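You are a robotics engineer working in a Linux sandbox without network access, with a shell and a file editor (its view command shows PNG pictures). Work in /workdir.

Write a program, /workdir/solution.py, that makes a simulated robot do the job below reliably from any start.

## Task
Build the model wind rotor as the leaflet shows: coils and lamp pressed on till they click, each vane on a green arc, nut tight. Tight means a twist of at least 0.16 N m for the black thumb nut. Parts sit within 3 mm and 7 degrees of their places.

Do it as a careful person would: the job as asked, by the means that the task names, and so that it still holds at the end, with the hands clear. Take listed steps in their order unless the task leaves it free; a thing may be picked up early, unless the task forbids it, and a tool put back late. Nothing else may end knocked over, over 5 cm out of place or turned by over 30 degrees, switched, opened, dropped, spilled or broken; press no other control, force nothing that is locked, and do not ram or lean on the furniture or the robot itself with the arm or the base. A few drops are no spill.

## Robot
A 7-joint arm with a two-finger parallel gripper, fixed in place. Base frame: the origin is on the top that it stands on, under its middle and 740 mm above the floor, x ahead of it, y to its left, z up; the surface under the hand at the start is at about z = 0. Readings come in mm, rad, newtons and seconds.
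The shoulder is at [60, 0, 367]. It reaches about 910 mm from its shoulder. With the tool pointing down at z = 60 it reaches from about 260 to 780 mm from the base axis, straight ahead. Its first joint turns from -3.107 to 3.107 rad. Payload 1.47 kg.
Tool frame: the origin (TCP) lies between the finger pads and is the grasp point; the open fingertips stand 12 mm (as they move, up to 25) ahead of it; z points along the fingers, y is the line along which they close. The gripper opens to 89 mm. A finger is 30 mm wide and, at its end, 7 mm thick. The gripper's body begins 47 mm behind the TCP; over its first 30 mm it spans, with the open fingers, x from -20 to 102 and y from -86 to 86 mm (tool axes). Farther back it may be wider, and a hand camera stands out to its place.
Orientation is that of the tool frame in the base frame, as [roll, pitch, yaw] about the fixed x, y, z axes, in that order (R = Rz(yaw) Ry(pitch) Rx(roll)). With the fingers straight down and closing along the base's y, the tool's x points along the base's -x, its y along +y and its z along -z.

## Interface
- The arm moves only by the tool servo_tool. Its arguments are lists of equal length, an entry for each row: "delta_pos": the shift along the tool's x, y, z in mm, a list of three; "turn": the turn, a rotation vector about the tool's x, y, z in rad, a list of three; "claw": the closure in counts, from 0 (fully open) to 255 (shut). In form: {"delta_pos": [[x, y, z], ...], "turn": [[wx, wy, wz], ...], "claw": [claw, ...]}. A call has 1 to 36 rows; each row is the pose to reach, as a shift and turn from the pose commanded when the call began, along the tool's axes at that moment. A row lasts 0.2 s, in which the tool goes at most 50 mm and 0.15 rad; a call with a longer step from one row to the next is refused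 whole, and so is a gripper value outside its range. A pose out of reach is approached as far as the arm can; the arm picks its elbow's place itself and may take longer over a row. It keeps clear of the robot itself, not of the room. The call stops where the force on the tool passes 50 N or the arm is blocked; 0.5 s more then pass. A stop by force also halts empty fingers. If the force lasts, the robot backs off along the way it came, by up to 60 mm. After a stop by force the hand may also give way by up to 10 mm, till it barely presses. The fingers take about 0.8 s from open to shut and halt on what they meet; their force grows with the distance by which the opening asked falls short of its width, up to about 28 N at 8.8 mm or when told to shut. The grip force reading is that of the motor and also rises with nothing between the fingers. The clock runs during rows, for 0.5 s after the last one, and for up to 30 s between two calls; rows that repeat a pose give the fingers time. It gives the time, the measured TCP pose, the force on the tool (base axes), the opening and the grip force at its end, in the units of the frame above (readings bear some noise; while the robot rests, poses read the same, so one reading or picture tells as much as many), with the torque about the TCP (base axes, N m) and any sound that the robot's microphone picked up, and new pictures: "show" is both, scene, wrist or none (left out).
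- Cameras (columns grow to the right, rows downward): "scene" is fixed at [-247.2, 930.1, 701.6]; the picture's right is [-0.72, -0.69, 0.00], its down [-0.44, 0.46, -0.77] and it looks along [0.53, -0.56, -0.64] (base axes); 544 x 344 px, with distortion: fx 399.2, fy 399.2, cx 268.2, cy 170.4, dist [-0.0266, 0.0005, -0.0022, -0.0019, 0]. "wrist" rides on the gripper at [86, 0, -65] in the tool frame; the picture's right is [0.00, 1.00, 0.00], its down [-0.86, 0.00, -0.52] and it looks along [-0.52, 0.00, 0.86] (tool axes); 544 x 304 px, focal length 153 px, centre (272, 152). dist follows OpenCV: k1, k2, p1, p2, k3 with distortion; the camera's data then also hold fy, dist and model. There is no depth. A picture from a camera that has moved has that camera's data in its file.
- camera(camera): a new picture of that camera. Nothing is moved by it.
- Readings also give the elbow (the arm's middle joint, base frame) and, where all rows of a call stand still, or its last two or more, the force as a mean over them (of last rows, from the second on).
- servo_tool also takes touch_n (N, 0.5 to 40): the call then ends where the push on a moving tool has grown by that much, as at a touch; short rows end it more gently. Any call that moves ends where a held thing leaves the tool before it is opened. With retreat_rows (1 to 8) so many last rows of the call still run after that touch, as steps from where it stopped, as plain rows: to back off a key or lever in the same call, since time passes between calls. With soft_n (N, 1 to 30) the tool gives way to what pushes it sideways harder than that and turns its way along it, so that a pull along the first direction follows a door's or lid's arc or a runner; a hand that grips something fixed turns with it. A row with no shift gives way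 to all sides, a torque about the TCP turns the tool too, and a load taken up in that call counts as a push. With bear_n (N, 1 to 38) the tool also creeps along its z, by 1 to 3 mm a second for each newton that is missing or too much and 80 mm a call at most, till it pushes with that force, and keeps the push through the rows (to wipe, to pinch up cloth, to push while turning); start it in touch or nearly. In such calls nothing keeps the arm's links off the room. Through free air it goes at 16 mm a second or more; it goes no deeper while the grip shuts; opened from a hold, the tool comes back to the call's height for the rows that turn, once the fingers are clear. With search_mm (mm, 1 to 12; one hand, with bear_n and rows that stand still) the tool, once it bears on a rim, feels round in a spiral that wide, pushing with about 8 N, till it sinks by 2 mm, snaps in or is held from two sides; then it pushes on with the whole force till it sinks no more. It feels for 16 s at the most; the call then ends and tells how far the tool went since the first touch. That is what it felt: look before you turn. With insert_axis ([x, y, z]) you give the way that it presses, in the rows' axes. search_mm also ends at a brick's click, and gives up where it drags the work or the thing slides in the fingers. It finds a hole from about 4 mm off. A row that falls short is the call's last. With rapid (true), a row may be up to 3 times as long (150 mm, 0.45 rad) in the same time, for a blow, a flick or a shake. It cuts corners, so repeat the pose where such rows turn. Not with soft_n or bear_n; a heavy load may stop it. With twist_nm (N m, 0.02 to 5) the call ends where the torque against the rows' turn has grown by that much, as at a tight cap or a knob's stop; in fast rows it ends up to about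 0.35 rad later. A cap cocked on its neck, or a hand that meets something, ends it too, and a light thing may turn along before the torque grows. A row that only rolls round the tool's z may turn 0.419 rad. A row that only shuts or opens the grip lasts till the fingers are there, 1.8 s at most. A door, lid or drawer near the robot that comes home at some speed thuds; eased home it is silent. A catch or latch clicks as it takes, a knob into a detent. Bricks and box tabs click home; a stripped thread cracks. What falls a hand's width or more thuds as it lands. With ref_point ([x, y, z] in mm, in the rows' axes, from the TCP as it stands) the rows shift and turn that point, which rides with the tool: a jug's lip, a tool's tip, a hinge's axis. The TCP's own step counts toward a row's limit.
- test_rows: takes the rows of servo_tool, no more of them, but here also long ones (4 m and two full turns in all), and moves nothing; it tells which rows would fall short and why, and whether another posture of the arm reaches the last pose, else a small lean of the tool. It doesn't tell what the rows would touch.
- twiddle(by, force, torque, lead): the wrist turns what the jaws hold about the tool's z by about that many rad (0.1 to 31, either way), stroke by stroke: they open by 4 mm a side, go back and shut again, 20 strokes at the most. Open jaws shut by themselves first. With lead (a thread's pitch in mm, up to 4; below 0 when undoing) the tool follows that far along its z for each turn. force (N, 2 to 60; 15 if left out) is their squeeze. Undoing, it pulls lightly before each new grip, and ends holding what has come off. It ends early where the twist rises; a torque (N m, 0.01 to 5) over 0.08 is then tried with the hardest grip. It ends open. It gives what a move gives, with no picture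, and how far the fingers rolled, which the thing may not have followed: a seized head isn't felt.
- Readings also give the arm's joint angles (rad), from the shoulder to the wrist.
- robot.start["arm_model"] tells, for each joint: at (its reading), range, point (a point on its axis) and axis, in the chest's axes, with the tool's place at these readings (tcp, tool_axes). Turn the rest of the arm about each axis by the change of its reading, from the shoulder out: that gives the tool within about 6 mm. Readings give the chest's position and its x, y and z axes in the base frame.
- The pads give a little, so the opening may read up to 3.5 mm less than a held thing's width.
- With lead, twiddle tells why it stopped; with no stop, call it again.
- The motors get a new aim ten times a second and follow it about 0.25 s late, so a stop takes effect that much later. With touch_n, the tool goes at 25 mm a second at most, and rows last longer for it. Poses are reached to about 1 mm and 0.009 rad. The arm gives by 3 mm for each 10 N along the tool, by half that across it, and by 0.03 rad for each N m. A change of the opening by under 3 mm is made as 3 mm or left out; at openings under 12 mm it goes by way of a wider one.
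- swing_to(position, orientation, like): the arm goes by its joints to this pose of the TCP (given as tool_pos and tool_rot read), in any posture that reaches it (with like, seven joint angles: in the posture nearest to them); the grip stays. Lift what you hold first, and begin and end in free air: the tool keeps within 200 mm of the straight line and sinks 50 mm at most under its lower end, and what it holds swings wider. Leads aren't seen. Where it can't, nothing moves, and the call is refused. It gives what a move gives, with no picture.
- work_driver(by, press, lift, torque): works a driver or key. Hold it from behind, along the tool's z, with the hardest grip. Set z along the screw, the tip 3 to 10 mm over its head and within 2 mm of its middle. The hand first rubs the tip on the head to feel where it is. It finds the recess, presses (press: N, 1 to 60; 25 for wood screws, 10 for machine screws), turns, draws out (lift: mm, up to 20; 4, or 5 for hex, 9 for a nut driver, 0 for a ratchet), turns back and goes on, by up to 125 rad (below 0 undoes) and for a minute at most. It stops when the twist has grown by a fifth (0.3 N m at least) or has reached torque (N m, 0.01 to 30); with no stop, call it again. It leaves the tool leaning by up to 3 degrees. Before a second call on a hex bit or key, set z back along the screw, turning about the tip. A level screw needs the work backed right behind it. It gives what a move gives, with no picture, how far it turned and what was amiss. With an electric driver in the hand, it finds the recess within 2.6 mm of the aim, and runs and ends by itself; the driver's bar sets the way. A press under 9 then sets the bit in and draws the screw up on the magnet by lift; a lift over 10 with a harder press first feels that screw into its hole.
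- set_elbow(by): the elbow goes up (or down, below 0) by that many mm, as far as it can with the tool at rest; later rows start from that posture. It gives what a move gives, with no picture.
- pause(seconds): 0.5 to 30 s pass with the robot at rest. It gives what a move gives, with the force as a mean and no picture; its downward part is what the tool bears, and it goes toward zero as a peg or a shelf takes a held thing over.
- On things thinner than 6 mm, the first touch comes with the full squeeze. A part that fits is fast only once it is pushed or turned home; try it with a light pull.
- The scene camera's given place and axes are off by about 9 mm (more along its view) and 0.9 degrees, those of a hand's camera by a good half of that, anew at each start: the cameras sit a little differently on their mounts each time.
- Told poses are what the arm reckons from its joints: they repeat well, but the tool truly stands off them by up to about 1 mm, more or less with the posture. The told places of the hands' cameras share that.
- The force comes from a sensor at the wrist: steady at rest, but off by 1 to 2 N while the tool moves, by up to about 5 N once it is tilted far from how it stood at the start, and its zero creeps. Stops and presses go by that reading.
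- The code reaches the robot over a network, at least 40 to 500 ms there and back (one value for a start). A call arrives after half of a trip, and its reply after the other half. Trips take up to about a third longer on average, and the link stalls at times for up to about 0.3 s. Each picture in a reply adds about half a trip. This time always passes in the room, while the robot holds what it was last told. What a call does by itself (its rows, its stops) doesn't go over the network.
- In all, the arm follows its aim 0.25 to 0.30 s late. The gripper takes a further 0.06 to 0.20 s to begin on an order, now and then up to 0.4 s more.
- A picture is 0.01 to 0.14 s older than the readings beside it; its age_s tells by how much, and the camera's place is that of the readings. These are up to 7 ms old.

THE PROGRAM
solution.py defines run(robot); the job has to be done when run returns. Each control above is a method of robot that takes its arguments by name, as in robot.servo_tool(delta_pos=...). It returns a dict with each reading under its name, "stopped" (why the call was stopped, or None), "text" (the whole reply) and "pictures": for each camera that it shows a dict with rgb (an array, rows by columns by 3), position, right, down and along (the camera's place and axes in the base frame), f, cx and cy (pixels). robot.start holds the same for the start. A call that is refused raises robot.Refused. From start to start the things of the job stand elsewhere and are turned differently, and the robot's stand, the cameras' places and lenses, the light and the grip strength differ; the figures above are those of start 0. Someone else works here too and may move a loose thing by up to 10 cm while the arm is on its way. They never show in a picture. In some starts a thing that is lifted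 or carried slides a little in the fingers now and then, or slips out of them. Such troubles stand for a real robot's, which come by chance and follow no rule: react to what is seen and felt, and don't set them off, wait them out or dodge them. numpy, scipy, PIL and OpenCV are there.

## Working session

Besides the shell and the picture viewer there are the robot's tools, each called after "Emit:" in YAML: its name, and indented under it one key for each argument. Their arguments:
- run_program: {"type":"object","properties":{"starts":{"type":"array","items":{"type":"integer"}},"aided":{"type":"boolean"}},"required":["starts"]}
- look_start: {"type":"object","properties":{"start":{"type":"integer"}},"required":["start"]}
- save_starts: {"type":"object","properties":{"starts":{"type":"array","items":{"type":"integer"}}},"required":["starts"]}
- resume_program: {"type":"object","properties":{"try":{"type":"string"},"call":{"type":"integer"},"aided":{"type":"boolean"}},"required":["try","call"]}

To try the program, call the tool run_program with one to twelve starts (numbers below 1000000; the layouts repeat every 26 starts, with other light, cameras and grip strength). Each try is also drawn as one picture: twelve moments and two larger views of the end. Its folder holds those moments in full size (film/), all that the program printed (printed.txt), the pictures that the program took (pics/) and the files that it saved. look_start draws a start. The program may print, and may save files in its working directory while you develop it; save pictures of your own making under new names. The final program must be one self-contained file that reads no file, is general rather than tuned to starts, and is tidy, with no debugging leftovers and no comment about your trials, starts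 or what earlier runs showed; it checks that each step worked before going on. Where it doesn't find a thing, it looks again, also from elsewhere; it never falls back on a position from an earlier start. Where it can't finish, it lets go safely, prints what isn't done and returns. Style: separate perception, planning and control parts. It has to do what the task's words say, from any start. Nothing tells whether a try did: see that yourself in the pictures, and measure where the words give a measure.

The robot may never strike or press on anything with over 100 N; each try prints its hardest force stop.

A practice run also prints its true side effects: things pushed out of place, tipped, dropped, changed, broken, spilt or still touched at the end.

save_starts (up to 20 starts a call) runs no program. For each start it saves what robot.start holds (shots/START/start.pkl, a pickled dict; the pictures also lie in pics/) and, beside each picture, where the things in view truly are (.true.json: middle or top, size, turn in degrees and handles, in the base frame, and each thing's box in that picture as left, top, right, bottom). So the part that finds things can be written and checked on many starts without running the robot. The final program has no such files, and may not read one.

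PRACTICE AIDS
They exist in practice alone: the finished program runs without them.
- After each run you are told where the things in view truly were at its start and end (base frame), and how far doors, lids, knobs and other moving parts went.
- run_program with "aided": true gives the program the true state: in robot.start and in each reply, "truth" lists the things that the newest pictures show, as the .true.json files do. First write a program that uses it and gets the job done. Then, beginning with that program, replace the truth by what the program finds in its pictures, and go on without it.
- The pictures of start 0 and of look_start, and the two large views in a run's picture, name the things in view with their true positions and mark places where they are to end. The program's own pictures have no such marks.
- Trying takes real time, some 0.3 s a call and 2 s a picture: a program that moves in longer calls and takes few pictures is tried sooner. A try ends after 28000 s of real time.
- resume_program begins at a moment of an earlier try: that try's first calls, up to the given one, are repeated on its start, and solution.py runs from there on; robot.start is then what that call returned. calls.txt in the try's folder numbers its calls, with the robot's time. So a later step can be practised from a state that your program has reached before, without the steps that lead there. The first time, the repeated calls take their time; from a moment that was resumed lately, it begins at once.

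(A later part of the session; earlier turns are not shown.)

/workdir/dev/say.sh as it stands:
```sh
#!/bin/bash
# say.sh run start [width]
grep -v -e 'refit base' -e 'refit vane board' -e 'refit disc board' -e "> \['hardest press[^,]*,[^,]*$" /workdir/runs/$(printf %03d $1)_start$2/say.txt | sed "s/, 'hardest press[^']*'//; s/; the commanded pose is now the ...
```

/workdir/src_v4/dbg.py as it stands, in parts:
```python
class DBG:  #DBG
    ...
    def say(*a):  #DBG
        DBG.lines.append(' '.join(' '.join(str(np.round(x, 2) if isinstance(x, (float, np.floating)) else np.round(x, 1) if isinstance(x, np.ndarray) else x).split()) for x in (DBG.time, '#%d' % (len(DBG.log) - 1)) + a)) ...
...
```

Emit:
run_program:
  starts: [78,79,80,81,82,84,74,103]
  aided: true

```text
start 78: the program ran to its end; ended at 2464 s after 1652 calls; force stops 1, the hardest at 70 N; side effects: none; picture: runs/023_start78/film.png
truly, at the start (base frame, mm): rotor base middle [327.0, 267.0, 92.0], turned -4.0 degrees; brass bearing middle [262.0, 701.0, 17.0], turned 134.0 degrees; black magnet disc middle [305.0, -91.0, 20.0], turned -87.0 degrees; white rotor plate middle [223.0, 28.0, 15.0], turned -87.0 degrees; green rotor plate middle [375.0, 35.0, 15.0], turned -87.0 degrees; spacer tube middle [398.0, -136.0, 41.0], turned 166.0 degrees; red collar middle [268.0, 659.0, 11.0], turned 167.0 degrees; rotor vane middle [329.0, 715.0, 18.0], turned 74.0 degrees; rotor vane middle [394.0, 447.0, 18.0], turned 27.0 degrees; rotor vane middle [477.0, 725.0, 15.0], turned -91.0 degrees; rotor vane middle [435.0, 601.0, 18.0], turned -94.0 degrees; copper coil middle [91.0, 649.0, 9.0], turned 85.0 degrees; copper coil middle [214.0, 672.0, 15.0], turned 37.0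 degrees; copper coil middle [183.0, 566.0, 15.0], turned 12.0 degrees; copper coil middle [200.0, 505.0, 15.0], turned 90.0 degrees; yellow signal lamp middle [286.0, 479.0, 16.0], turned 86.0 degrees
truly, at the end (base frame, mm): rotor base middle [307.0, 286.0, 92.0], turned -2.0 degrees; white rotor plate middle [308.0, 285.0, 60.0], turned -48.0 degrees; green rotor plate middle [307.0, 286.0, 151.0], turned 42.0 degrees; red collar middle [307.0, 286.0, 165.0], turned 166.0 degrees; rotor vane middle [342.0, 254.0, 100.0], turned 131.0 degrees; rotor vane middle [273.0, 316.0, 100.0], turned -47.0 degrees; rotor vane middle [277.0, 251.0, 100.0], turned -138.0 degrees; rotor vane middle [338.0, 320.0, 100.0], turned 43.0 degrees; yellow signal lamp middle [385.0, 229.0, 39.0], turned -104.0 degrees; black thumb nut middle [307.0, 286.0, 178.0], turned 54.0 degrees; disc board middle [302.0, -23.0, 13.0], turned -87.0 degrees; leaflet middle [580.0, 216.0, 133.0], turned -92.0 degrees
The rotor is built.

start 79: the program crashed; ended at 2383 s after 1543 calls; force stops 0; side effects: rotor vane is still touched; picture: runs/023_start79/film.png
truly, at the start (base frame, mm): rotor base middle [309.0, 13.0, 92.0], turned 60.0 degrees; brass bearing middle [265.0, 435.0, 17.0], turned -90.0 degrees; black magnet disc middle [301.0, -348.0, 20.0], turned -92.0 degrees; white rotor plate middle [230.0, -222.0, 15.0], turned -92.0 degrees; green rotor plate middle [382.0, -228.0, 15.0], turned -92.0 degrees; spacer tube middle [430.0, -333.0, 41.0], turned 69.0 degrees; red collar middle [265.0, 375.0, 11.0], turned -90.0 degrees; rotor vane middle [312.0, 499.0, 17.0], turned 165.0 degrees; rotor vane middle [418.0, 342.0, 16.0], turned -61.0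 degrees; rotor vane middle [395.0, 490.0, 15.0], turned -64.0 degrees; rotor vane middle [272.0, 221.0, 13.0], turned -90.0 degrees; copper coil middle [39.0, 363.0, 9.0], turned 118.0 degrees; copper coil middle [207.0, 417.0, 15.0], turned -103.0 degrees; copper coil middle [178.0, 247.0, 15.0], turned 129.0 degrees; copper coil middle [81.0, 288.0, 9.0], turned -145.0 degrees; yellow signal lamp middle [381.0, 199.0, 10.0], turned 78.0 degrees
truly, at the end (base frame, mm): rotor base middle [240.0, 41.0, 92.0], turned 60.0 degrees; black magnet disc middle [240.0, 41.0, 57.0], turned 14.0 degrees; white rotor plate middle [241.0, 41.0, 60.0], turned 14.0 degrees; green rotor plate middle [382.0, -228.0, 15.0], turned -92.0 degrees; spacer tube middle [240.0, 41.0, 106.0], turned 142.0 degrees; red collar middle [266.0, 375.0, 11.0], turned -90.0 degrees; rotor vane middle [284.0, 57.0, 100.0], turned -166.0 degrees; rotor vane middle [256.0, -1.0, 100.0], turned 104.0 degrees; rotor vane middle [273.0, 268.0, 146.0], turned 100.0 degrees; rotor vane middle [225.0, 85.0, 100.0], turned -76.0 degrees; yellow signal lamp middle [328.0, 83.0, 39.0], turned 32.0 degrees; black thumb nut middle [439.0, 229.0, 14.0], turned 125.0 degrees; vane board middle [316.0, 345.0, 7.0], turned -90.0 degrees; leaflet middle [590.0, 77.0, 133.0], turned -89.0 degrees
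Traceback (most recent call last):
  File "solution.py", line 2363, in run
    work()
    ~~~~^^
  File "solution.py", line 2332, in build
    self.persist(self.add_next)
    ~~~~~~~~~~~~^^^^^^^^^^^^^^^
  File "solution.py", line 2349, in persist
    self.recover(setback, failures)
    ~~~~~~~~~~~~^^^^^^^^^^^^^^^^^^^
  File "solution.py", line 2198, in recover
    self.refresh(spot)
    ~~~~~~~~~~~~^^^^^^
  File "solution.py", line 2101, in refresh
    views = self.look(at_height(point, 10), 160, 2, 40)
  File "solution.py", line 1711, in look
    and self.scene.is_free([pose], self.arm.opening, self.load, ROUTE_MARGIN + 2) and self.go(pose)):
                                                                                      ~~~~~~~^^^^^^
  File "solution.py", line 1682, in go
    if not all(arm.cross(leg) for leg in legs) or not arm.reaches([corner, goal]):
           ~~~^^^^^^^^^^^^^^^^^^^^^^^^^^^^^^^^
  File "solution.py", line 1682, in <genexpr>
    if not all(arm.cross(leg) for leg in legs) or not arm.reaches([corner, goal]):
               ~~~~~~~~~^^^^^
  File "solution.py", line 1615, in cross
    self.swing(piece[-1])
    ~~~~~~~~~~^^^^^^^^^^^
  File "solution.py", line 1605, in swing
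    self.act("swing_to", position=place_of(pose).tolist(), orientation=angles.tolist(), like=posture(pose).tolist())
    ~~~~~~~~^^^^^^^^^^^^^^^^^^^^^^^^^^^^^^^^^^^^^^^^^^^^^^^^^^^^^^^^^^^^^^^^^^^^^^^^^^^^^^^^^^^^^^^^^^^^^^^^^^^^^^^^
  File "solution.py", line 1540, in act
    self.read(getattr(self.robot, control)(**arguments))
    ~~~~~~~~~^^^^^^^^^^^^^^^^^^^^^^^^^^^^^^^^^^^^^^^^^^^
  File "solution.py", line 1531, in read
    DBG.reply(reply)  #DBG
    ~~~~~~~~~^^^^^^^
  File "solution.py", line 196, in reply
    if DBG.time > 3200 or DBG.points and DBG.time > DBG.points[list(DBG.points)[-1]]['time'] + 900: raise RuntimeError('CAP')  #DBG
                                                                                                    ^^^^^^^^^^^^^^^^^^^^^^^^^
RuntimeError: CAP

start 80: the program ran to its end; ended at 2366 s after 1208 calls; force stops 0; side effects: none; picture: runs/023_start80/film.png
truly, at the start (base frame, mm): rotor base middle [358.0, 15.0, 92.0], turned -92.0 degrees; brass bearing middle [265.0, 385.0, 17.0], turned -90.0 degrees; black magnet disc middle [279.0, -339.0, 20.0], turned -102.0 degrees; white rotor plate middle [230.0, -204.0, 15.0], turned -102.0 degrees; green rotor plate middle [379.0, -234.0, 15.0], turned -102.0 degrees; spacer tube middle [397.0, -385.0, 41.0], turned 75.0 degrees; red collar middle [269.0, 332.0, 11.0], turned -96.0 degrees; rotor vane middle [517.0, 339.0, 11.0], turned -64.0 degrees; rotor vane middle [389.0, 156.0, 20.0], turned -137.0 degrees; rotor vane middle [426.0, 423.0, 20.0], turned 49.0 degrees; rotor vane middle [270.0, 290.0, 16.0], turned 55.0 degrees; copper coil middle [180.0, 407.0, 15.0], turned -77.0 degrees; copper coil middle [103.0, 352.0, 9.0], turned -44.0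 degrees; copper coil middle [179.0, 207.0, 15.0], turned 95.0 degrees; copper coil middle [79.0, 292.0, 9.0], turned -56.0 degrees; yellow signal lamp middle [405.0, 294.0, 16.0], turned 66.0 degrees
truly, at the end (base frame, mm): rotor base middle [355.0, 14.0, 92.0], turned -92.0 degrees; white rotor plate middle [355.0, 15.0, 60.0], turned -77.0 degrees; green rotor plate middle [355.0, 14.0, 151.0], turned -77.0 degrees; spacer tube middle [355.0, 14.0, 106.0], turned 126.0 degrees; red collar middle [355.0, 14.0, 165.0], turned -130.0 degrees; rotor vane middle [340.0, 58.0, 100.0], turned -76.0 degrees; rotor vane middle [398.0, 30.0, 100.0], turned 13.0 degrees; rotor vane middle [312.0, -1.0, 100.0], turned 12.0 degrees; rotor vane middle [370.0, -29.0, 100.0], turned 104.0 degrees; copper coil middle [330.0, 41.0, 31.0], turned 41.0 degrees; copper coil middle [382.0, 39.0, 31.0], turned 119.0 degrees; copper coil middle [328.0, -11.0, 31.0], turned 134.0 degrees; yellow signal lamp middle [297.0, -64.0, 39.0], turned -11.0 degrees; black thumb nut middle [355.0, 14.0, 178.0], turned 98.0 degrees; leaflet middle [585.0, -10.0, 133.0], turned -90.0 degrees; disc board middle [293.0, -273.0, 13.0], turned -102.0 degrees
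Giving up: the nut didn't run down its thread
The nut isn't tight.

start 81: the program ran to its end; ended at 1580 s after 1053 calls; force stops 0; side effects: none; picture: runs/023_start81/film.png
truly, at the start (base frame, mm): rotor base middle [350.0, 31.0, 92.0], turned -85.0 degrees; brass bearing middle [265.0, 435.0, 17.0], turned -90.0 degrees; black magnet disc middle [312.0, -366.0, 20.0], turned -88.0 degrees; white rotor plate middle [232.0, -246.0, 15.0], turned -88.0 degrees; green rotor plate middle [383.0, -240.0, 15.0], turned -88.0 degrees; spacer tube middle [440.0, -336.0, 41.0], turned -180.0 degrees; red collar middle [281.0, 378.0, 11.0], turned 83.0 degrees; rotor vane middle [472.0, 406.0, 13.0], turned 179.0 degrees; rotor vane middle [245.0, 246.0, 18.0], turned 64.0 degrees; rotor vane middle [335.0, 478.0, 20.0], turned -171.0 degrees; rotor vane middle [350.0, 288.0, 24.0], turned -79.0 degrees; copper coil middle [50.0, 407.0, 9.0], turned -156.0 degrees; copper coil middle [184.0, 351.0, 15.0], turned 180.0 degrees; copper coil middle [181.0, 238.0, 15.0], turned -34.0 degrees; copper coil middle [31.0, 228.0, 9.0], turned 132.0 degrees; yellow signal lamp middle [243.0, 179.0, 10.0], turned 17.0 degrees
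truly, at the end (base frame, mm): rotor base middle [350.0, 31.0, 92.0], turned -85.0 degrees; white rotor plate middle [350.0, 32.0, 60.0], turned 5.0 degrees; green rotor plate middle [350.0, 32.0, 151.0], turned 4.0 degrees; spacer tube middle [350.0, 32.0, 106.0], turned -115.0 degrees; red collar middle [350.0, 32.0, 165.0], turned 75.0 degrees; rotor vane middle [342.0, 78.0, 100.0], turned -85.0 degrees; rotor vane middle [304.0, 23.0, 100.0], turned -176.0 degrees; rotor vane middle [358.0, -13.0, 100.0], turned -85.0 degrees; rotor vane middle [396.0, 41.0, 100.0], turned -175.0 degrees; copper coil middle [374.0, 60.0, 31.0], turned -23.0 degrees; copper coil middle [322.0, 55.0, 31.0], turned 121.0 degrees; yellow signal lamp middle [302.0, -53.0, 39.0], turned -30.0 degrees; black thumb nut middle [350.0, 31.0, 178.0], turned -20.0 degrees; leaflet middle [585.0, 40.0, 133.0], turned -90.0 degrees; disc board middle [310.0, -298.0, 13.0], turned -88.0 degrees
The rotor is built.

start 82: the program ran to its end; ended at 1894 s after 1162 calls; force stops 0; side effects: none; picture: runs/023_start82/film.png
truly, at the start (base frame, mm): rotor base middle [272.0, -219.0, 92.0], turned -49.0 degrees; brass bearing middle [530.0, 155.0, 17.0], turned -135.0 degrees; black magnet disc middle [1.0, -422.0, 20.0], turned -130.0 degrees; white rotor plate middle [21.0, -279.0, 15.0], turned -130.0 degrees; green rotor plate middle [138.0, -377.0, 15.0], turned -130.0 degrees; spacer tube middle [45.0, -498.0, 41.0], turned -103.0 degrees; red collar middle [488.0, 113.0, 11.0], turned -135.0 degrees; rotor vane middle [651.0, 150.0, 15.0], turned 88.0 degrees; rotor vane middle [421.0, -69.0, 18.0], turned 105.0 degrees; rotor vane middle [673.0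, 77.0, 13.0], turned -145.0 degrees; rotor vane middle [580.0, -47.0, 18.0], turned -154.0 degrees; copper coil middle [366.0, 279.0, 9.0], turned 153.0 degrees; copper coil middle [499.0, 194.0, 15.0], turned 138.0 degrees; copper coil middle [377.0, 168.0, 9.0], turned 113.0 degrees; copper coil middle [332.0, 73.0, 15.0], turned -90.0 degrees; yellow signal lamp middle [312.0, -2.0, 10.0], turned 78.0 degrees
truly, at the end (base frame, mm): rotor base middle [268.0, -214.0, 92.0], turned -48.0 degrees; white rotor plate middle [268.0, -213.0, 60.0], turned -47.0 degrees; green rotor plate middle [268.0, -213.0, 151.0], turned -137.0 degrees; rotor vane middle [303.0, -244.0, 100.0], turned 133.0 degrees; rotor vane middle [234.0, -183.0, 100.0], turned 133.0 degrees; rotor vane middle [298.0, -178.0, 100.0], turned 43.0 degrees; yellow signal lamp middle [281.0, -310.0, 39.0], turned 146.0 degrees; black thumb nut middle [268.0, -214.0, 178.0], turned -3.0 degrees; leaflet middle [477.0, -350.0, 133.0], turned -135.0 degrees; disc board middle [45.0, -370.0, 13.0], turned -130.0 degrees
The rotor is built.

start 84: the program ran to its end; ended at 1864 s after 1323 calls; force stops 0; side effects: none; picture: runs/023_start84/film.png
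truly, at the start (base frame, mm): rotor base middle [401.0, -28.0, 92.0], turned -18.0 degrees; brass bearing middle [672.0, 297.0, 17.0], turned -135.0 degrees; black magnet disc middle [152.0, -285.0, 20.0], turned -129.0 degrees; white rotor plate middle [172.0, -142.0, 15.0], turned -129.0 degrees; green rotor plate middle [289.0, -239.0, 15.0], turned -129.0 degrees; spacer tube middle [226.0, -368.0, 41.0], turned -129.0 degrees; red collar middle [629.0, 254.0, 11.0], turned -135.0 degrees; rotor vane middle [717.0, 55.0, 13.0], turned -33.0 degrees; rotor vane middle [571.0, 214.0, 16.0], turned -17.0 degrees; rotor vane middle [835.0, 187.0, 19.0], turned -114.0 degrees; rotor vane middle [663.0, 168.0, 16.0], turned -131.0 degrees; copper coil middle [480.0, 402.0, 9.0], turned 33.0 degrees; copper coil middle [517.0, 348.0, 9.0], turned 147.0 degrees; copper coil middle [477.0, 302.0, 9.0], turned 6.0 degrees; copper coil middle [494.0, 235.0, 15.0], turned 147.0 degrees; yellow signal lamp middle [598.0, 164.0, 17.0], turned -85.0 degrees
truly, at the end (base frame, mm): rotor base middle [397.0, -30.0, 92.0], turned -20.0 degrees; white rotor plate middle [396.0, -31.0, 60.0], turned 175.0 degrees; green rotor plate middle [397.0, -30.0, 151.0], turned -96.0 degrees; rotor vane middle [350.0, -31.0, 100.0], turned 174.0 degrees; rotor vane middle [443.0, -30.0, 100.0], turned -4.0 degrees; rotor vane middle [396.0, 16.0, 100.0], turned 84.0 degrees; rotor vane middle [397.0, -77.0, 100.0], turned -96.0 degrees; yellow signal lamp middle [453.0, -109.0, 39.0], turned 27.0 degrees; black thumb nut middle [397.0, -30.0, 178.0], turned -175.0 degrees; leaflet middle [618.0, -209.0, 133.0], turned -135.0 degrees; disc board middle [196.0, -233.0, 13.0], turned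 -129.0 degrees
The rotor is built.

start 74: the program ran to its end; ended at 1910 s after 1284 calls; force stops 0; side effects: none; picture: runs/023_start74/film.png
truly, at the start (base frame, mm): rotor base middle [333.0, 110.0, 92.0], turned -1.0 degrees; brass bearing middle [281.0, 476.0, 17.0], turned 155.0 degrees; black magnet disc middle [269.0, -324.0, 20.0], turned -99.0 degrees; white rotor plate middle [212.0, -191.0, 15.0], turned -99.0 degrees; green rotor plate middle [363.0, -214.0, 15.0], turned -99.0 degrees; spacer tube middle [381.0, -338.0, 41.0], turned 11.0 degrees; red collar middle [265.0, 425.0, 11.0], turned -90.0 degrees; rotor vane middle [324.0, 560.0, 10.0], turned -86.0 degrees; rotor vane middle [377.0, 257.0, 13.0], turned -89.0 degrees; rotor vane middle [422.0, 383.0, 21.0], turned -177.0 degrees; rotor vane middle [323.0, 334.0, 23.0], turned 80.0 degrees; copper coil middle [16.0, 488.0, 9.0], turned 17.0 degrees; copper coil middle [57.0, 412.0, 9.0], turned -86.0 degrees; copper coil middle [52.0, 322.0, 9.0], turned -157.0 degrees; copper coil middle [183.0, 380.0, 15.0], turned 58.0 degrees; yellow signal lamp middle [301.0, 306.0, 16.0], turned 95.0 degrees
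truly, at the end (base frame, mm): rotor base middle [333.0, 110.0, 92.0], turned -1.0 degrees; white rotor plate middle [332.0, 110.0, 60.0], turned -76.0 degrees; green rotor plate middle [333.0, 110.0, 151.0], turned -77.0 degrees; red collar middle [333.0, 110.0, 165.0], turned 167.0 degrees; rotor vane middle [289.0, 94.0, 100.0], turned 14.0 degrees; rotor vane middle [317.0, 154.0, 100.0], turned -77.0 degrees; rotor vane middle [376.0, 125.0, 100.0], turned -166.0 degrees; yellow signal lamp middle [412.0, 54.0, 39.0], turned -114.0 degrees; black thumb nut middle [333.0, 110.0, 178.0], turned -170.0 degrees; leaflet middle [585.0, 90.0, 133.0], turned -90.0 degrees; vane board middle [316.0, 386.0, 7.0], turned -90.0 degrees
The rotor is built.

start 103: the program crashed; ended at 2097 s after 1465 calls; force stops 0; side effects: none; picture: runs/023_start103/film.png
truly, at the start (base frame, mm): rotor base middle [266.0, -157.0, 92.0], turned -93.0 degrees; brass bearing middle [264.0, 314.0, 17.0], turned -21.0 degrees; black magnet disc middle [282.0, -505.0, 20.0], turned -89.0 degrees; white rotor plate middle [204.0, -383.0, 15.0], turned -89.0 degrees; green rotor plate middle [356.0, -381.0, 15.0], turned -89.0 degrees; spacer tube middle [371.0, -538.0, 41.0], turned 27.0 degrees; red collar middle [265.0, 225.0, 11.0], turned -90.0 degrees; rotor vane middle [426.0, 224.0, 29.0], turned 90.0 degrees; rotor vane middle [275.0, 98.0, 16.0], turned -72.0 degrees; rotor vane middle [387.0, 311.0, 19.0], turned -41.0 degrees; rotor vane middle [478.0, 192.0, 15.0], turned 157.0 degrees; copper coil middle [218.0, 306.0, 15.0], turned -46.0 degrees; copper coil middle [140.0, 279.0, 9.0], turned 167.0 degrees; copper coil middle [187.0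, 166.0, 15.0], turned -51.0 degrees; copper coil middle [199.0, 40.0, 9.0], turned 3.0 degrees; yellow signal lamp middle [433.0, 196.0, 16.0], turned 30.0 degrees
truly, at the end (base frame, mm): rotor base middle [266.0, -154.0, 92.0], turned -93.0 degrees; white rotor plate middle [267.0, -155.0, 60.0], turned -33.0 degrees; green rotor plate middle [356.0, -381.0, 15.0], turned -89.0 degrees; red collar middle [261.0, 226.0, 11.0], turned -91.0 degrees; rotor vane middle [308.0, -176.0, 100.0], turned 148.0 degrees; rotor vane middle [333.0, 254.0, 57.0], turned -91.0 degrees; black thumb nut middle [375.0, 83.0, 14.0], turned 169.0 degrees; vane board middle [311.0, 195.0, 7.0], turned -91.0 degrees; leaflet middle [586.0, -42.0, 133.0], turned -90.0 degrees; yellow towel middle [103.0, 612.0, 22.0], its own corners [[128.0, 582.0, 1.0], [179.0, 688.0, 1.0], [36.0, 651.0, 1.0], [115.0, 541.0, 2.0]], 26% lying open
e "<frozen runpy>", line 203, in _run_module_as_main
  File "<frozen runpy>", line 88, in _run_code
  File "solution.py", line 2363, in run
    work()
    ~~~~^^
  File "solution.py", line 2332, in build
    self.persist(self.add_next)
    ~~~~~~~~~~~~^^^^^^^^^^^^^^^
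  File "solution.py", line 2350, in persist
    work()
    ~~~~^^
  File "solution.py", line 2320, in add_next
    {LAMP: self.clip_on, COIL: self.clip_on, NUT: self.start_nut}.get(shape, self.stack)(shape, self.goal_for(shape))
    ~~~~~~~~~~~~~~~~~~~~~~~~~~~~~~~~~~~~~~~~~~~~~~~~~~~~~~~~~~~~~~~~~~~~~~~~~~~~~~~~~~~~^^^^^^^^^^^^^^^^^^^^^^^^^^^^^
  File "solution.py", line 2262, in stack
    part, scene = self.install(shape, goal), self.scene
                  ~~~~~~~~~~~~^^^^^^^^^^^^^
  File "solution.py", line 2222, in install
    self.fetch(shape, goal)
    ~~~~~~~~~~^^^^^^^^^^^^^
  File "solution.py", line 2154, in fetch
    self.put(self.load.goal)
    ~~~~~~~~^^^^^^^^^^^^^^^^
  File "solution.py", line 1971, in put
    return self.release(target)
           ~~~~~~~~~~~~^^^^^^^^
  File "solution.py", line 1937, in release
    self.rise_from(thing)
    ~~~~~~~~~~~~~~^^^^^^^
  File "solution.py", line 1943, in rise_from
    if not arm.feel(shifted(arm.aim, EZ * max(10, thing.top[2] - tips + 10)), 7):
           ~~~~~~~~^^^^^^^^^^^^^^^^^^^^^^^^^^^^^^^^^^^^^^^^^^^^^^^^^^^^^^^^^^^^^
  File "solution.py", line 1580, in feel
    return self.follow([pose], speed, touch_n=force, **options)
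           ~~~~~~~~~~~^^^^^^^^^^^^^^^^^^^^^^^^^^^^^^^^^^^^^^^^^
  File "solution.py", line 1569, in follow
    if not self.send(rows[:count], **options):
           ~~~~~~~~~^^^^^^^^^^^^^^^^^^^^^^^^^
  File "solution.py", line 1554, in send
    self.act("servo_tool", **self.rows(poses), **options)
    ~~~~~~~~^^^^^^^^^^^^^^^^^^^^^^^^^^^^^^^^^^^^^^^^^^^^^
  File "solution.py", line 1540, in act
    self.read(getattr(self.robot, control)(**arguments))
    ~~~~~~~~~^^^^^^^^^^^^^^^^^^^^^^^^^^^^^^^^^^^^^^^^^^^
  File "solution.py", line 1531, in read
    DBG.reply(reply)  #DBG
    ~~~~~~~~~^^^^^^^
  File "solution.py", line 196, in reply
    if DBG.time > 3200 or DBG.points and DBG.time > DBG.points[list(DBG.points)[-1]]['time'] + 900: raise RuntimeError('CAP')  #DBG
                                                                                                    ^^^^^^^^^^^^^^^^^^^^^^^^^
RuntimeError: CAP
```

```bash
cd /workdir; cat > dev/sum.sh <<'EOF'
#!/bin/bash
# sum.sh run : setbacks of all starts
for d in /workdir/runs/$(printf %03d $1)_start*; do echo -n "== ${d##*start}: "; grep -E "SETBACK|=====" $d/say.txt | cut -c1-80 | awk '{t=int($1); if($3=="=====") printf "[%s@%d] ",$4,t; else {$1=$2=$3=""; printf "%d%s; ",t,$0}}' | sed 's/   */ /g; s/ the / /g'; echo; done
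EOF
cat > dev/f.sh <<'EOF'
#!/bin/bash
# f.sh run start t0 t1 [width]
/workdir/dev/say.sh $1 $2 ${5:-170} | awk -v a=$3 -v b=$4 '$1>=a && $1<=b' | grep -v -e "> \['stopped: touch" | awk '$3=="sink"{n++; last=$0; next} {if(n){print last " x" n; n=0} print} END{if(n)print last " x" n}'
EOF
chmod +x dev/*.sh; dev/sum.sh 23; dev/f.sh 23 80 1500 2400 330 | sed -n '/16 thumb/,$p' | head -24
```

```text
== 103: [-1@0] [0@123] [1@123] [2@288] [3@372] [4@473] [5@582] [6@668] [7@742] [8@799] [9@863] [10@934] [11@985] [12@1091] [13@1194] 1373 a part was not where it had been; 1468 there is no way to vane's place; 1854 vane can't be taken; [17@2097] 
== 74: [-1@0] [0@110] [1@110] [2@252] [3@335] [4@414] [5@521] [6@602] [7@670] [8@723] [9@775] [10@854] [11@982] [12@1075] [13@1213] 1252 fingers missed vane; 1291 fingers missed vane; 1328 fingers missed vane; 1453 a part was not where it had been; [14@1547] [15@1608] [16@1659] [17@1908] [17@1910] 
== 78: [-1@0] [0@153] [1@153] [2@239] [3@304] [4@383] 396 a part was not where it had been; [5@477] [6@555] [7@629] [8@692] [9@752] [10@819] [11@919] [12@1051] 1086 fingers missed vane; 1134 fingers missed vane; 1184 fingers missed vane; [13@1351] 1494 vane can't be taken; 1577 a part slipped out of fingers; [14@1676] 1700 a part slipped out of fingers; 1739 arm was stopped on its way; 1825 a part was not where it had been; [13@1950] [14@2173] [15@2214] [16@2259] [17@2460] [17@2463] 
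== 79: [-1@0] 113 views of base don't agree; [0@260] [1@260] [2@408] [3@509] [4@607] [5@691] [6@800] [7@889] [8@955] [9@1019] [10@1100] [11@1229] [12@1348] [13@1481] 1876 vane can't be taken; 2375 vane can't be taken; [17@2382] 
== 80: [-1@0] [0@134] [1@134] [2@257] [3@357] [4@459] [5@555] [6@651] [7@731] [8@796] 825 a part slipped out of fingers; [9@912] [10@988] [11@1103] [12@1248] [13@1363] [14@1484] [15@1552] [16@1612] 1864 nut didn't run down its thread; 1913 nut didn't run down its thread; 1958 nut didn't run down its thread; 2002 nut didn't run down its thread; 2047 nut didn't run down its thread; 2092 nut didn't run down its thread; 2137 nut didn't run down its thread; 2182 nut didn't run down its thread; 2227 nut didn't run down its thread; 2271 nut didn't run down its thread; 2316 nut didn't run down its thread; 2360 nut didn't run down its thread; [17@2360] [17@2365] 
== 81: [-1@0] [0@109] [1@109] [2@189] [3@264] [4@350] [5@432] 458 arm was stopped on its way; [6@550] [7@620] [8@686] [9@744] [10@813] [11@905] [12@996] [13@1085] [14@1215] [15@1273] [16@1323] [17@1577] [17@1580] 
== 82: [-1@0] [0@130] [1@130] [2@224] [3@300] [4@394] [5@487] [6@590] [7@651] 725 magnet disc doesn't sit in its place; [8@857] [9@930] [10@1011] [11@1131] 1183 a part was not where it had been; [12@1307] [13@1413] [14@1536] [15@1591] [16@1639] [17@1892] [17@1894] 
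== 84: [-1@0] [0@110] [1@110] [2@210] [3@275] [4@348] [5@434] [6@511] [7@581] [8@640] [9@699] [10@761] 957 a part was not where it had been; 1041 a part was not where it had been; [11@1200] [12@1294] [13@1376] [14@1513] 1532 a part slipped out of fingers; [15@1614] [16@1666] [17@1861] [17@1863] 
1612 #137 ===== 16 thumb nut
1622 #139 inspect thumb nut -> thumb nut 0.69 [228.5 129.7 7.5] [-0.4 -0.1 -0 ] level 
1633 #140 pre 0.61  [0.8 -0 -0.2 3.1 -0.2 0 -0.8] cost 0.0 0.0
1641 #140 gripped 28.5 [0.4 -0.5 0.7] [-0.1 -0.6 0.1]
1653 #141 load [64, 64, 0, 0] [0 -0 0] [0 -0 -0] 
1653 #141 refit green plate 0.62 0.66 [0.3 0.3 -0 ] -0.14 ERR[0.1 0.6 1 ] yaw 0.1 tilt 0
1662 #141 sink 6.5 False [-0.6 -0.6 7 ] [-0.7 -1.3 0.8] x1
1670 #141 started [-0.7 -0.9 6.5] 6.51 [-1.6 -0.8 1 ] 1.71
1746 #141 > ['fingers rolled: 14.137', 'strokes: 6']
1746 #141 twiddled [355.5 13 175.8] [-0.2 -0.4 0.1] 42.2
1821 #141 > ['fingers rolled: 15.882', 'strokes: 6']
1821 #141 twiddled [355.5 13.5 175.3] [-0.2 -0.3 0.2] 42.2
1864 #141 > ['fingers rolled: 3.84', 'strokes: 4', 'stopped: the twist at the wrist rose to the torque asked for']
1864 #141 twiddled [354.5 14.1 175.1] [-0.1 -0.3 0.1] 42.2
1864 #141 SETBACK the nut didn't run down its thread
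1875 #142 swing refused it found no way there; nothing moved [-1.7 -1.5 1.4 2.1 1.1 1.9 0.7] [0 0.1 0 2.2 -0 1.1 -0.1]
1884 #143 track vane board 0.35 0.36 [-0.2 0.9 0 ] 
1884 #143 track disc board 0.48 0.51 [1.2 -0.2 -0 ] 
1884 #143 refit white plate 0.27 0.84 [2.1 -0.6 -0 ] -1.25 ERR[0.7 -0.3 0 ] yaw -0.5 tilt 0
1913 #143 > ['fingers rolled: 0.017', 'strokes: 2', 'stopped: the twist at the wrist rose to the torque asked for']
1913 #143 twiddled [355 15.3 175.3] [-0.2 -0.2 0.3] 44.1
1913 #143 SETBACK the nut didn't run down its thread
1928 #145 track vane board 0.33 0.36 [-0.5 1.2 0 ] 
1928 #145 track disc board 0.54 0.54 [0.9 -0 -0 ] 
```

```bash
cd /workdir && for s in 74 78 81 82 84; do grep -E "started|twiddled|rolled" runs/023_start$s/say.txt | sed "s/.*rolled: //; s/', 'strokes.*//; s/.*twiddled \[ *[^ ]* *[^ ]* *\([^ ]*\).*/z\1/; s/.*started/s/" | tr '\n' ' '; echo; done; echo; dev/f.sh 23 78 1676 1830 230; echo; dev/f.sh 23 81 445 470 230
```

```text
s [ 0.2 -1.4 6.9] 7.0 [0.5 0.2 0.3] 1.75 16.93 z173. 15.708 z169.9] 0.698 z169.4] 
s [0.2 0.3 7.2] 7.3 [ 0.2 -1.2 1. ] 1.96 16.406 z174.6] 15.708 z170.6] 1.1 z170.1] 
s [-0.6 -1.2 6.9] 7.0 [ 2.2 -2.8 -1.5] 1.76 16.93 z174.3] 15.708 z170.3] 1.466 z169.6] 
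s [ 0.2 -0.1 7.2] 7.2 [0.2 0.7 0.2] 1.82 17.279 z172.6] 15.708 z168.5] 0.524 z167.9] 
s [-0.3 0. 7.6] 7.7 [-0.5 -3.7 0.8] 1.9 16.581 z173.4] 15.708 z170.2] 1.082 z169.8] 

1676 #173 refit white plate 0.71 0.73 [0.3 0.3 0 ] -1.42 ERR[0.5 -0.1 0 ] yaw -0.7 tilt 0
1676 #173 review 0.6 [-0.1 -0.4 0.4] 2.07 ERR[0 -0.1 -0 ] yaw -1.7 tilt 0
1676 #173 ===== 14 green plate
1684 #175 inspect green plate -> green plate 0.8 [374.8 35.1 15 ] [0.1 0.2 0 ] level ERR[-0.2 0.1 0 ] yaw -0.2 tilt 0
1688 #176 pre 0.69 ERR[-0.3 0.2 0 ] yaw -0.2 tilt 0 [0.2 0.2 -0 2.6 0 0.5 0 ] cost 0.33 0.33
1696 #176 gripped 28.1 [0.2 -0.1 -0.7] [-0.1 -0.7 1.9]
1700 #176 > ['heard: thud', 'stopped in row 6: the held thing left the tool']
1700 #176 SETBACK a part slipped out of the fingers
1708 #178 track base 0.23 0.5 [-2.5 -83 0 ] ERR[-2.4 -83.6 0.5] yaw 6.8 tilt 0
1708 #178 refit white plate 0.08 0.07 [-1.9 6.1 0 ] 1.13 ERR[-4 -77 0] yaw -20.8 tilt 0
1708 #178 round vane 1 0.09 [-1.5 4.7 0 ] ERR[-17.6 -89.5 -0 ] yaw -27.3 tilt 180
1721 #181 candidates [(([374., 35., 15]), U, (0.77)), (([374., 35., 15]), U, (0.77)), (([374., 35., 15]), U, (0.77)), (([375., 93., 15]), U, (0.21))]
1732 #183 inspect green plate -> green plate 0.81 [373.7 35.3 15 ] [0.1 0.2 0 ] level ERR[-0.3 -0.7 0 ] yaw -0.4 tilt 0
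1739 #183 > ['heard: thud', 'stopped: the force on the tool passed its limit at 70 N (the readings are from after the stop)']
1739 #183 SETBACK the arm was stopped on its way
1741 #183 > ['heard: thud']
1749 #185 track base 0.09 0.32 [-14.2 99.5 -0 ] ERR[4.4 -3.1 -0.5] yaw 3.6 tilt 0
1757 #187 track base 0.1 0.66 [-17.4 102.1 -0 ] ERR[0.2 -0.5 0.5] yaw 0.5 tilt 0
1757 #187 refit white plate 0.32 0.35 [-0.6 -0.1 0 ] 1.55 ERR[-2.1 -1.1 0 ] yaw 1.3 tilt 0
1757 #187 round vane 2 0.02 [0.6 -2.3 -0 ] ERR[64.2 -3.2 -0 ] yaw -33.1 tilt 0
1782 #189 inspect vane -> vane 0.0 [296.2 375.5 3 ] [-5.8 1 -6.5]  ERR[40.2 -31.5 -7 ] yaw -40.2 tilt 90
1798 #192 candidates [(([256., 406., 10]), L, (0.85)), (([256., 406., 10]), L, (0.85)), (([256., 406., 10]), L, (0.84))]
1825 #194 inspect vane -> vane 0.82 [255.5 406.8 10.3] [-0.1 0.3 0.2]  ERR[-0.5 -0.2 0.3] yaw -0.4 tilt 90
1825 #194 SETBACK a part was not where it had been

458 #45 > ["out of reach, approached as far as the arm can: row 12 (row 12: the arm would meet the robot's body; short by 4.0 mm and 0.0 rad)"]
458 #45 STOPPED False [31.6 243.4 80.6] [-0 0.8 -0.5] [-0 -0.5 -0.8] [31.9 242.7 76.4] [0.6 0.4 -0.3] h-robot' 2.3
458 #45 SETBACK the arm was stopped on its way
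468 #47 track vane board 0.51 0.51 [0.6 0.4 -0 ] 
```

```bash
cd /workdir && dev/f.sh 23 79 1481 1720 200 | grep -v -e " load " -e "refit holes" | head -24; echo; dev/f.sh 23 103 1194 1700 200 | grep -v -e "refit holes" | head -50
```

```text
1481 #131 refit white plate 0.67 0.77 [-0.1 0.5 0 ] 0.09 ERR[-0.9 0.8 0 ] yaw 0.7 tilt 0
1481 #131 review 0.68 [0.7 0.4 -0.1] -0.4 ERR[-1.6 -0.1 0 ] yaw 0.7 tilt 180
1481 #131 ===== 13 vane
1495 #133 inspect vane -> vane 0.82 [394.7 488.4 14.6] [-0.5 -0.1 -0.3]  ERR[-0.3 0.4 -0.4] yaw -0.4 tilt 90
1505 #134 pre 0.74 ERR[-0.3 0.4 -0.6] yaw -0.2 tilt 90 [1.4 1 0 2 1.1 -1 -0.2] cost 1.91 1.84
1515 #134 gripped 42.9 [1.5 0.4 -1.6] [-0.6 0.3 2.3]
1519 #134 swing refused it found no way there; nothing moved [1.4 0.8 0 2.1 1.2 -0.9 -0.3] [1 0.7 0 1.8 0.8 0.2 0.2]
1536 #135 sink -2 False [0 0.6 -0.6] [-0.4 0.5 0.6] x1
1548 #137 inspect vane -> vane 0.71 [414.3 405.8 57.3] [-0.5 0 -0 ] level ERR[-0.7 -0.2 0.3] yaw 0.5 tilt 0
1558 #138 pre 0.57 ERR[-0.7 -0.1 0.3] yaw 0.5 tilt 0 [0.7 0.8 0 1.4 0.3 1.4 0.5] cost 0.51 0.51
1568 #138 gripped 43.7 [-0.3 0.1 -0.2] [-0.4 0.4 0.2]
1580 #139 sink -2 False [0 0.4 0.3] [-0.8 0.3 0.9] x1
1591 #141 inspect vane -> vane 0.7 [345.1 285.8 57.3] [-0.5 0 -0 ] level ERR[0.1 -0.2 0.3] yaw -0.0 tilt 0
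1600 #142 pre 0.57 ERR[-0 -0.2 0.3] yaw 0.1 tilt 0 [0.5 0.6 0 1.8 0.4 1.4 0.4] cost 0.19 0.19
1609 #142 gripped 43.7 [0 0.4 0.4] [-0.3 0.5 0.5]
1623 #143 sink -2 False [0.2 0.2 0.3] [-0.3 0.5 0.8] x1
1636 #145 inspect vane -> vane 0.76 [344.5 405.1 57.3] [-0.5 -0.3 -0 ] level ERR[-0.5 0.1 0.3] yaw 0.6 tilt 0
1645 #146 pre 0.58 ERR[-0.5 0 0.3] yaw 0.6 tilt 0 [0.7 0.9 0 1.4 0.5 1.5 0.5] cost 0.19 0.19
1655 #146 gripped 43.7 [-0 0.1 0 ] [-0.1 0.7 0.7]
1669 #147 sink -2 False [-0 0.3 -0.2] [-0.2 0.8 0.4] x1
1683 #149 inspect vane -> vane 0.75 [344.8 285.7 57.3] [-0.2 0.2 -0 ] level ERR[-0.2 -0.3 0.3] yaw -0.2 tilt 0
1691 #150 pre 0.55 ERR[-0.3 -0.2 0.3] yaw -0.1 tilt 0 [0.5 0.6 0 1.8 0.4 1.4 0.4] cost 0.19 0.19
1699 #150 gripped 43.7 [0.2 -0 0.2] [-0.7 0.3 3.1]
1714 #151 sink -2 False [0.2 -0.1 -0 ] [-0.2 0.6 0.6] x1

1194 #105 refit white plate 0.71 0.77 [-0.1 -0.6 0 ] -0.64 ERR[-0.5 -0.2 0 ] yaw 0.2 tilt 0
1194 #105 review 0.6 [0 -0.1 -1.4] 0.29 ERR[0.1 0.3 -0 ] yaw -0.8 tilt 180
1194 #105 ===== 13 vane
1212 #107 inspect vane -> vane 0.69 [478.1 192.3 14.7] [-0.1 0.5 -0.2]  ERR[0.1 0.3 -0.3] yaw -0.3 tilt 90
1227 #108 pre 0.75 ERR[-0.4 0.1 -0.2] yaw -0.1 tilt 90 [0.6 1 -0 1.3 -0.3 1.6 2.7] cost 1.6 1.51
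1234 #108 touched [-0 -0.1 -0.5] [-0.2 0.5 0.4]
1237 #108 gripped 42.3 [-0.6 0.1 0.6] [-2.3 1.5 2.6]
1250 #109 load [60, 60, 0, 0] [0 0 0] [0 -0 0] ERR[-0.5 -0.8 0.9] yaw -3.1 tilt 1
1336 #109 sink -2 False [-3.7 0.1 0.8] [-0.5 0.7 0.9] x30
1349 #111 inspect vane -> vane 0.13 [338.2 138.1 57.3] [-7.5 2.8 0 ] level ERR[66.2 5.1 41.3] yaw 57.9 tilt 90
1357 #114 candidates [(([273., 132., 16]), L, (0.81)), (([273., 132., 16]), L, (0.81)), (([360., -285., 34]), L, (0.37)), (([366., -216., 68]), L, (0.36)), (([364., -250., 52]), L, (0.34))]
1373 #116 inspect vane -> vane 0.74 [272.1 132.7 16.2] [-0.5 0.4 0.7]  ERR[0.1 -0.3 0.2] yaw -0.2 tilt 90
1373 #116 SETBACK a part was not where it had been
1393 #120 inspect vane -> vane 0.73 [272.1 132.8 16.5] [-0.6 -0.4 -1.3]  ERR[0.1 -0.2 0.5] yaw -0.2 tilt 90
1397 #121 pre 0.72 ERR[0.2 0 0.3] yaw -0.4 tilt 90 [0.4 0.4 -0.1 2.4 0.3 1 0.1] cost 0.73 0.72
1406 #121 gripped 43.7 [-1.1 -0.1 -0.9] [0.5 0.4 0 ]
1411 #121 swing refused it found no way there; nothing moved [0.7 0.1 0.1 2.7 0.8 0.1 -0.1] [1.1 -0.2 0 3 1.4 -0.8 -0.4]
1423 #122 load [63, 63, 0, 0] [-0 0 -0] [-0 -0 -0] ERR[1.2 0.3 -0.5] yaw -0.4 tilt 179
1428 #122 sink -2 False [0.3 -0.3 -0.8] [0.4 0.4 0.2] x1
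1449 #124 inspect vane -> vane 0.65 [406.1 134.4 57.3] [0.4 -1 -0 ] level ERR[0.1 -0.6 0.3] yaw 0.1 tilt 180
1460 #125 pre 0.46 ERR[0.1 -0.5 0.3] yaw 0.5 tilt 180 [1 0.5 -0.2 3 0.6 -1 -2.8] cost 0.19 0.19
1467 #125 gripped 43.7 [0.1 -0.2 0 ] [0.2 0.6 0.3]
1468 #125 no route [360.5 135.6 101.4] [([110], ([0.78, 0.59, 0 , 2.93, 0.58, -1.09, -2.85])), ([146, 191], ([0.29, 0.56, 0 , 2.05, 0.21, 1.3 , 0.15]))]
1468 #125 no route [360.8 255.6 101.4] [([110], ([0.78, 0.59, 0 , 2.93, 0.58, -1.09, -2.85])), ([146, 191], ([0.5 , 0.67, 0 , 1.86, 0.36, 1.34, 0.29]))]
1468 #125 SETBACK there is no way to the vane's place
1470 #125 swing refused it found no way there; nothing moved [1 0.5 -0.2 3 0.5 -1 -2.8] [0.7 -0 0 2.8 0.3 0 -2.7]
1481 #127 load [75, 75, 0, 0] [-0 -0 0] [0 0 -0] ERR[-0.1 0.4 1.2] yaw -0.0 tilt 135
1488 #128 load [66, 66, 0, 0] [-0 0 -0] [-0 0 0] ERR[0.3 0.3 1.3] yaw 0.7 tilt 180
1494 #128 sink -2 False [0.6 0.1 0.4] [0.7 0.5 0.7] x1
1506 #130 inspect vane -> vane 0.71 [345.1 135.4 57.3] [-0.5 -0.4 -0 ] level ERR[0.1 -0.6 0.3] yaw 0.8 tilt 180
1515 #131 pre 0.49 ERR[0 -0.6 0.3] yaw 0.9 tilt 180 [0.3 0.5 -0 2.1 0.2 1.4 0.2] cost 0.19 0.19
1522 #131 gripped 43.7 [-0.3 -0.1 0.6] [1.6 1.2 0 ]
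1531 #132 load [72, 72, 0, 0] [0 -0 0] [0 -0 0] ERR[-0.2 0.2 1 ] yaw 0.8 tilt 180
1535 #132 sink -2 False [-0.3 0.4 0 ] [0.2 0.8 0.6] x1
1547 #134 inspect vane -> vane 0.75 [344.8 255.6 57.3] [-0.2 0.3 -0 ] level ERR[0.8 -0.4 0.3] yaw 0.1 tilt 180
1556 #135 pre 0.55 ERR[0.7 -0.3 0.3] yaw 0.1 tilt 180 [0.5 0.6 0 1.9 0.3 1.4 0.3] cost 0.19 0.19
1564 #135 gripped 43.7 [0.1 -0 0 ] [0.2 0.7 0.3]
1573 #136 load [70, 70, 0, 0] [-0 -0 -0] [-0 -0 -0] ERR[0 0.3 0.6] yaw 0.8 tilt 180
1577 #136 sink -2 False [-0 -0.3 0.2] [0.3 0.6 0.8] x1
1590 #138 inspect vane -> vane 0.73 [344.1 135 57.3] [-0.4 -0.6 -0 ] level ERR[0.1 -0 0.3] yaw 0.7 tilt 180
1598 #139 pre 0.58 ERR[0.1 0.1 0.3] yaw 0.8 tilt 180 [0.3 0.5 0 2.1 0.2 1.4 0.2] cost 0.19 0.19
1605 #139 gripped 43.7 [-0.4 0.4 -0.2] [0.1 0.6 -0.1]
1612 #140 load [59, 59, 0, 0] [0 -0 -0] [0 -0 -0] ERR[0.4 0.1 1.5] yaw 0.9 tilt 180
1617 #140 sink -2 False [0 -0.1 0.7] [0.5 0.6 0.5] x1
1630 #142 inspect vane -> vane 0.74 [344.9 255.5 57.3] [-0.2 -0.1 -0 ] level ERR[0.9 -0.5 0.3] yaw 0.1 tilt 180
1638 #143 pre 0.58 ERR[0.8 -0.5 0.3] yaw 0.1 tilt 180 [0.5 0.6 0 1.9 0.4 1.4 0.3] cost 0.19 0.19
1646 #143 gripped 43.7 [0.2 0.4 0.1] [0 0.6 0.4]
1654 #144 load [68, 68, 0, 0] [0 0 -0] [-0 0 -0] ERR[0.1 0.6 0.6] yaw 0.7 tilt 180
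1660 #144 sink -2 False [-0.4 0.1 0.1] [0.1 0.9 0.5] x2
1673 #146 inspect vane -> vane 0.74 [342.7 135.3 57.3] [-1.7 -0.2 -0 ] level ERR[0.7 0.3 0.3] yaw 0.5 tilt 180
```

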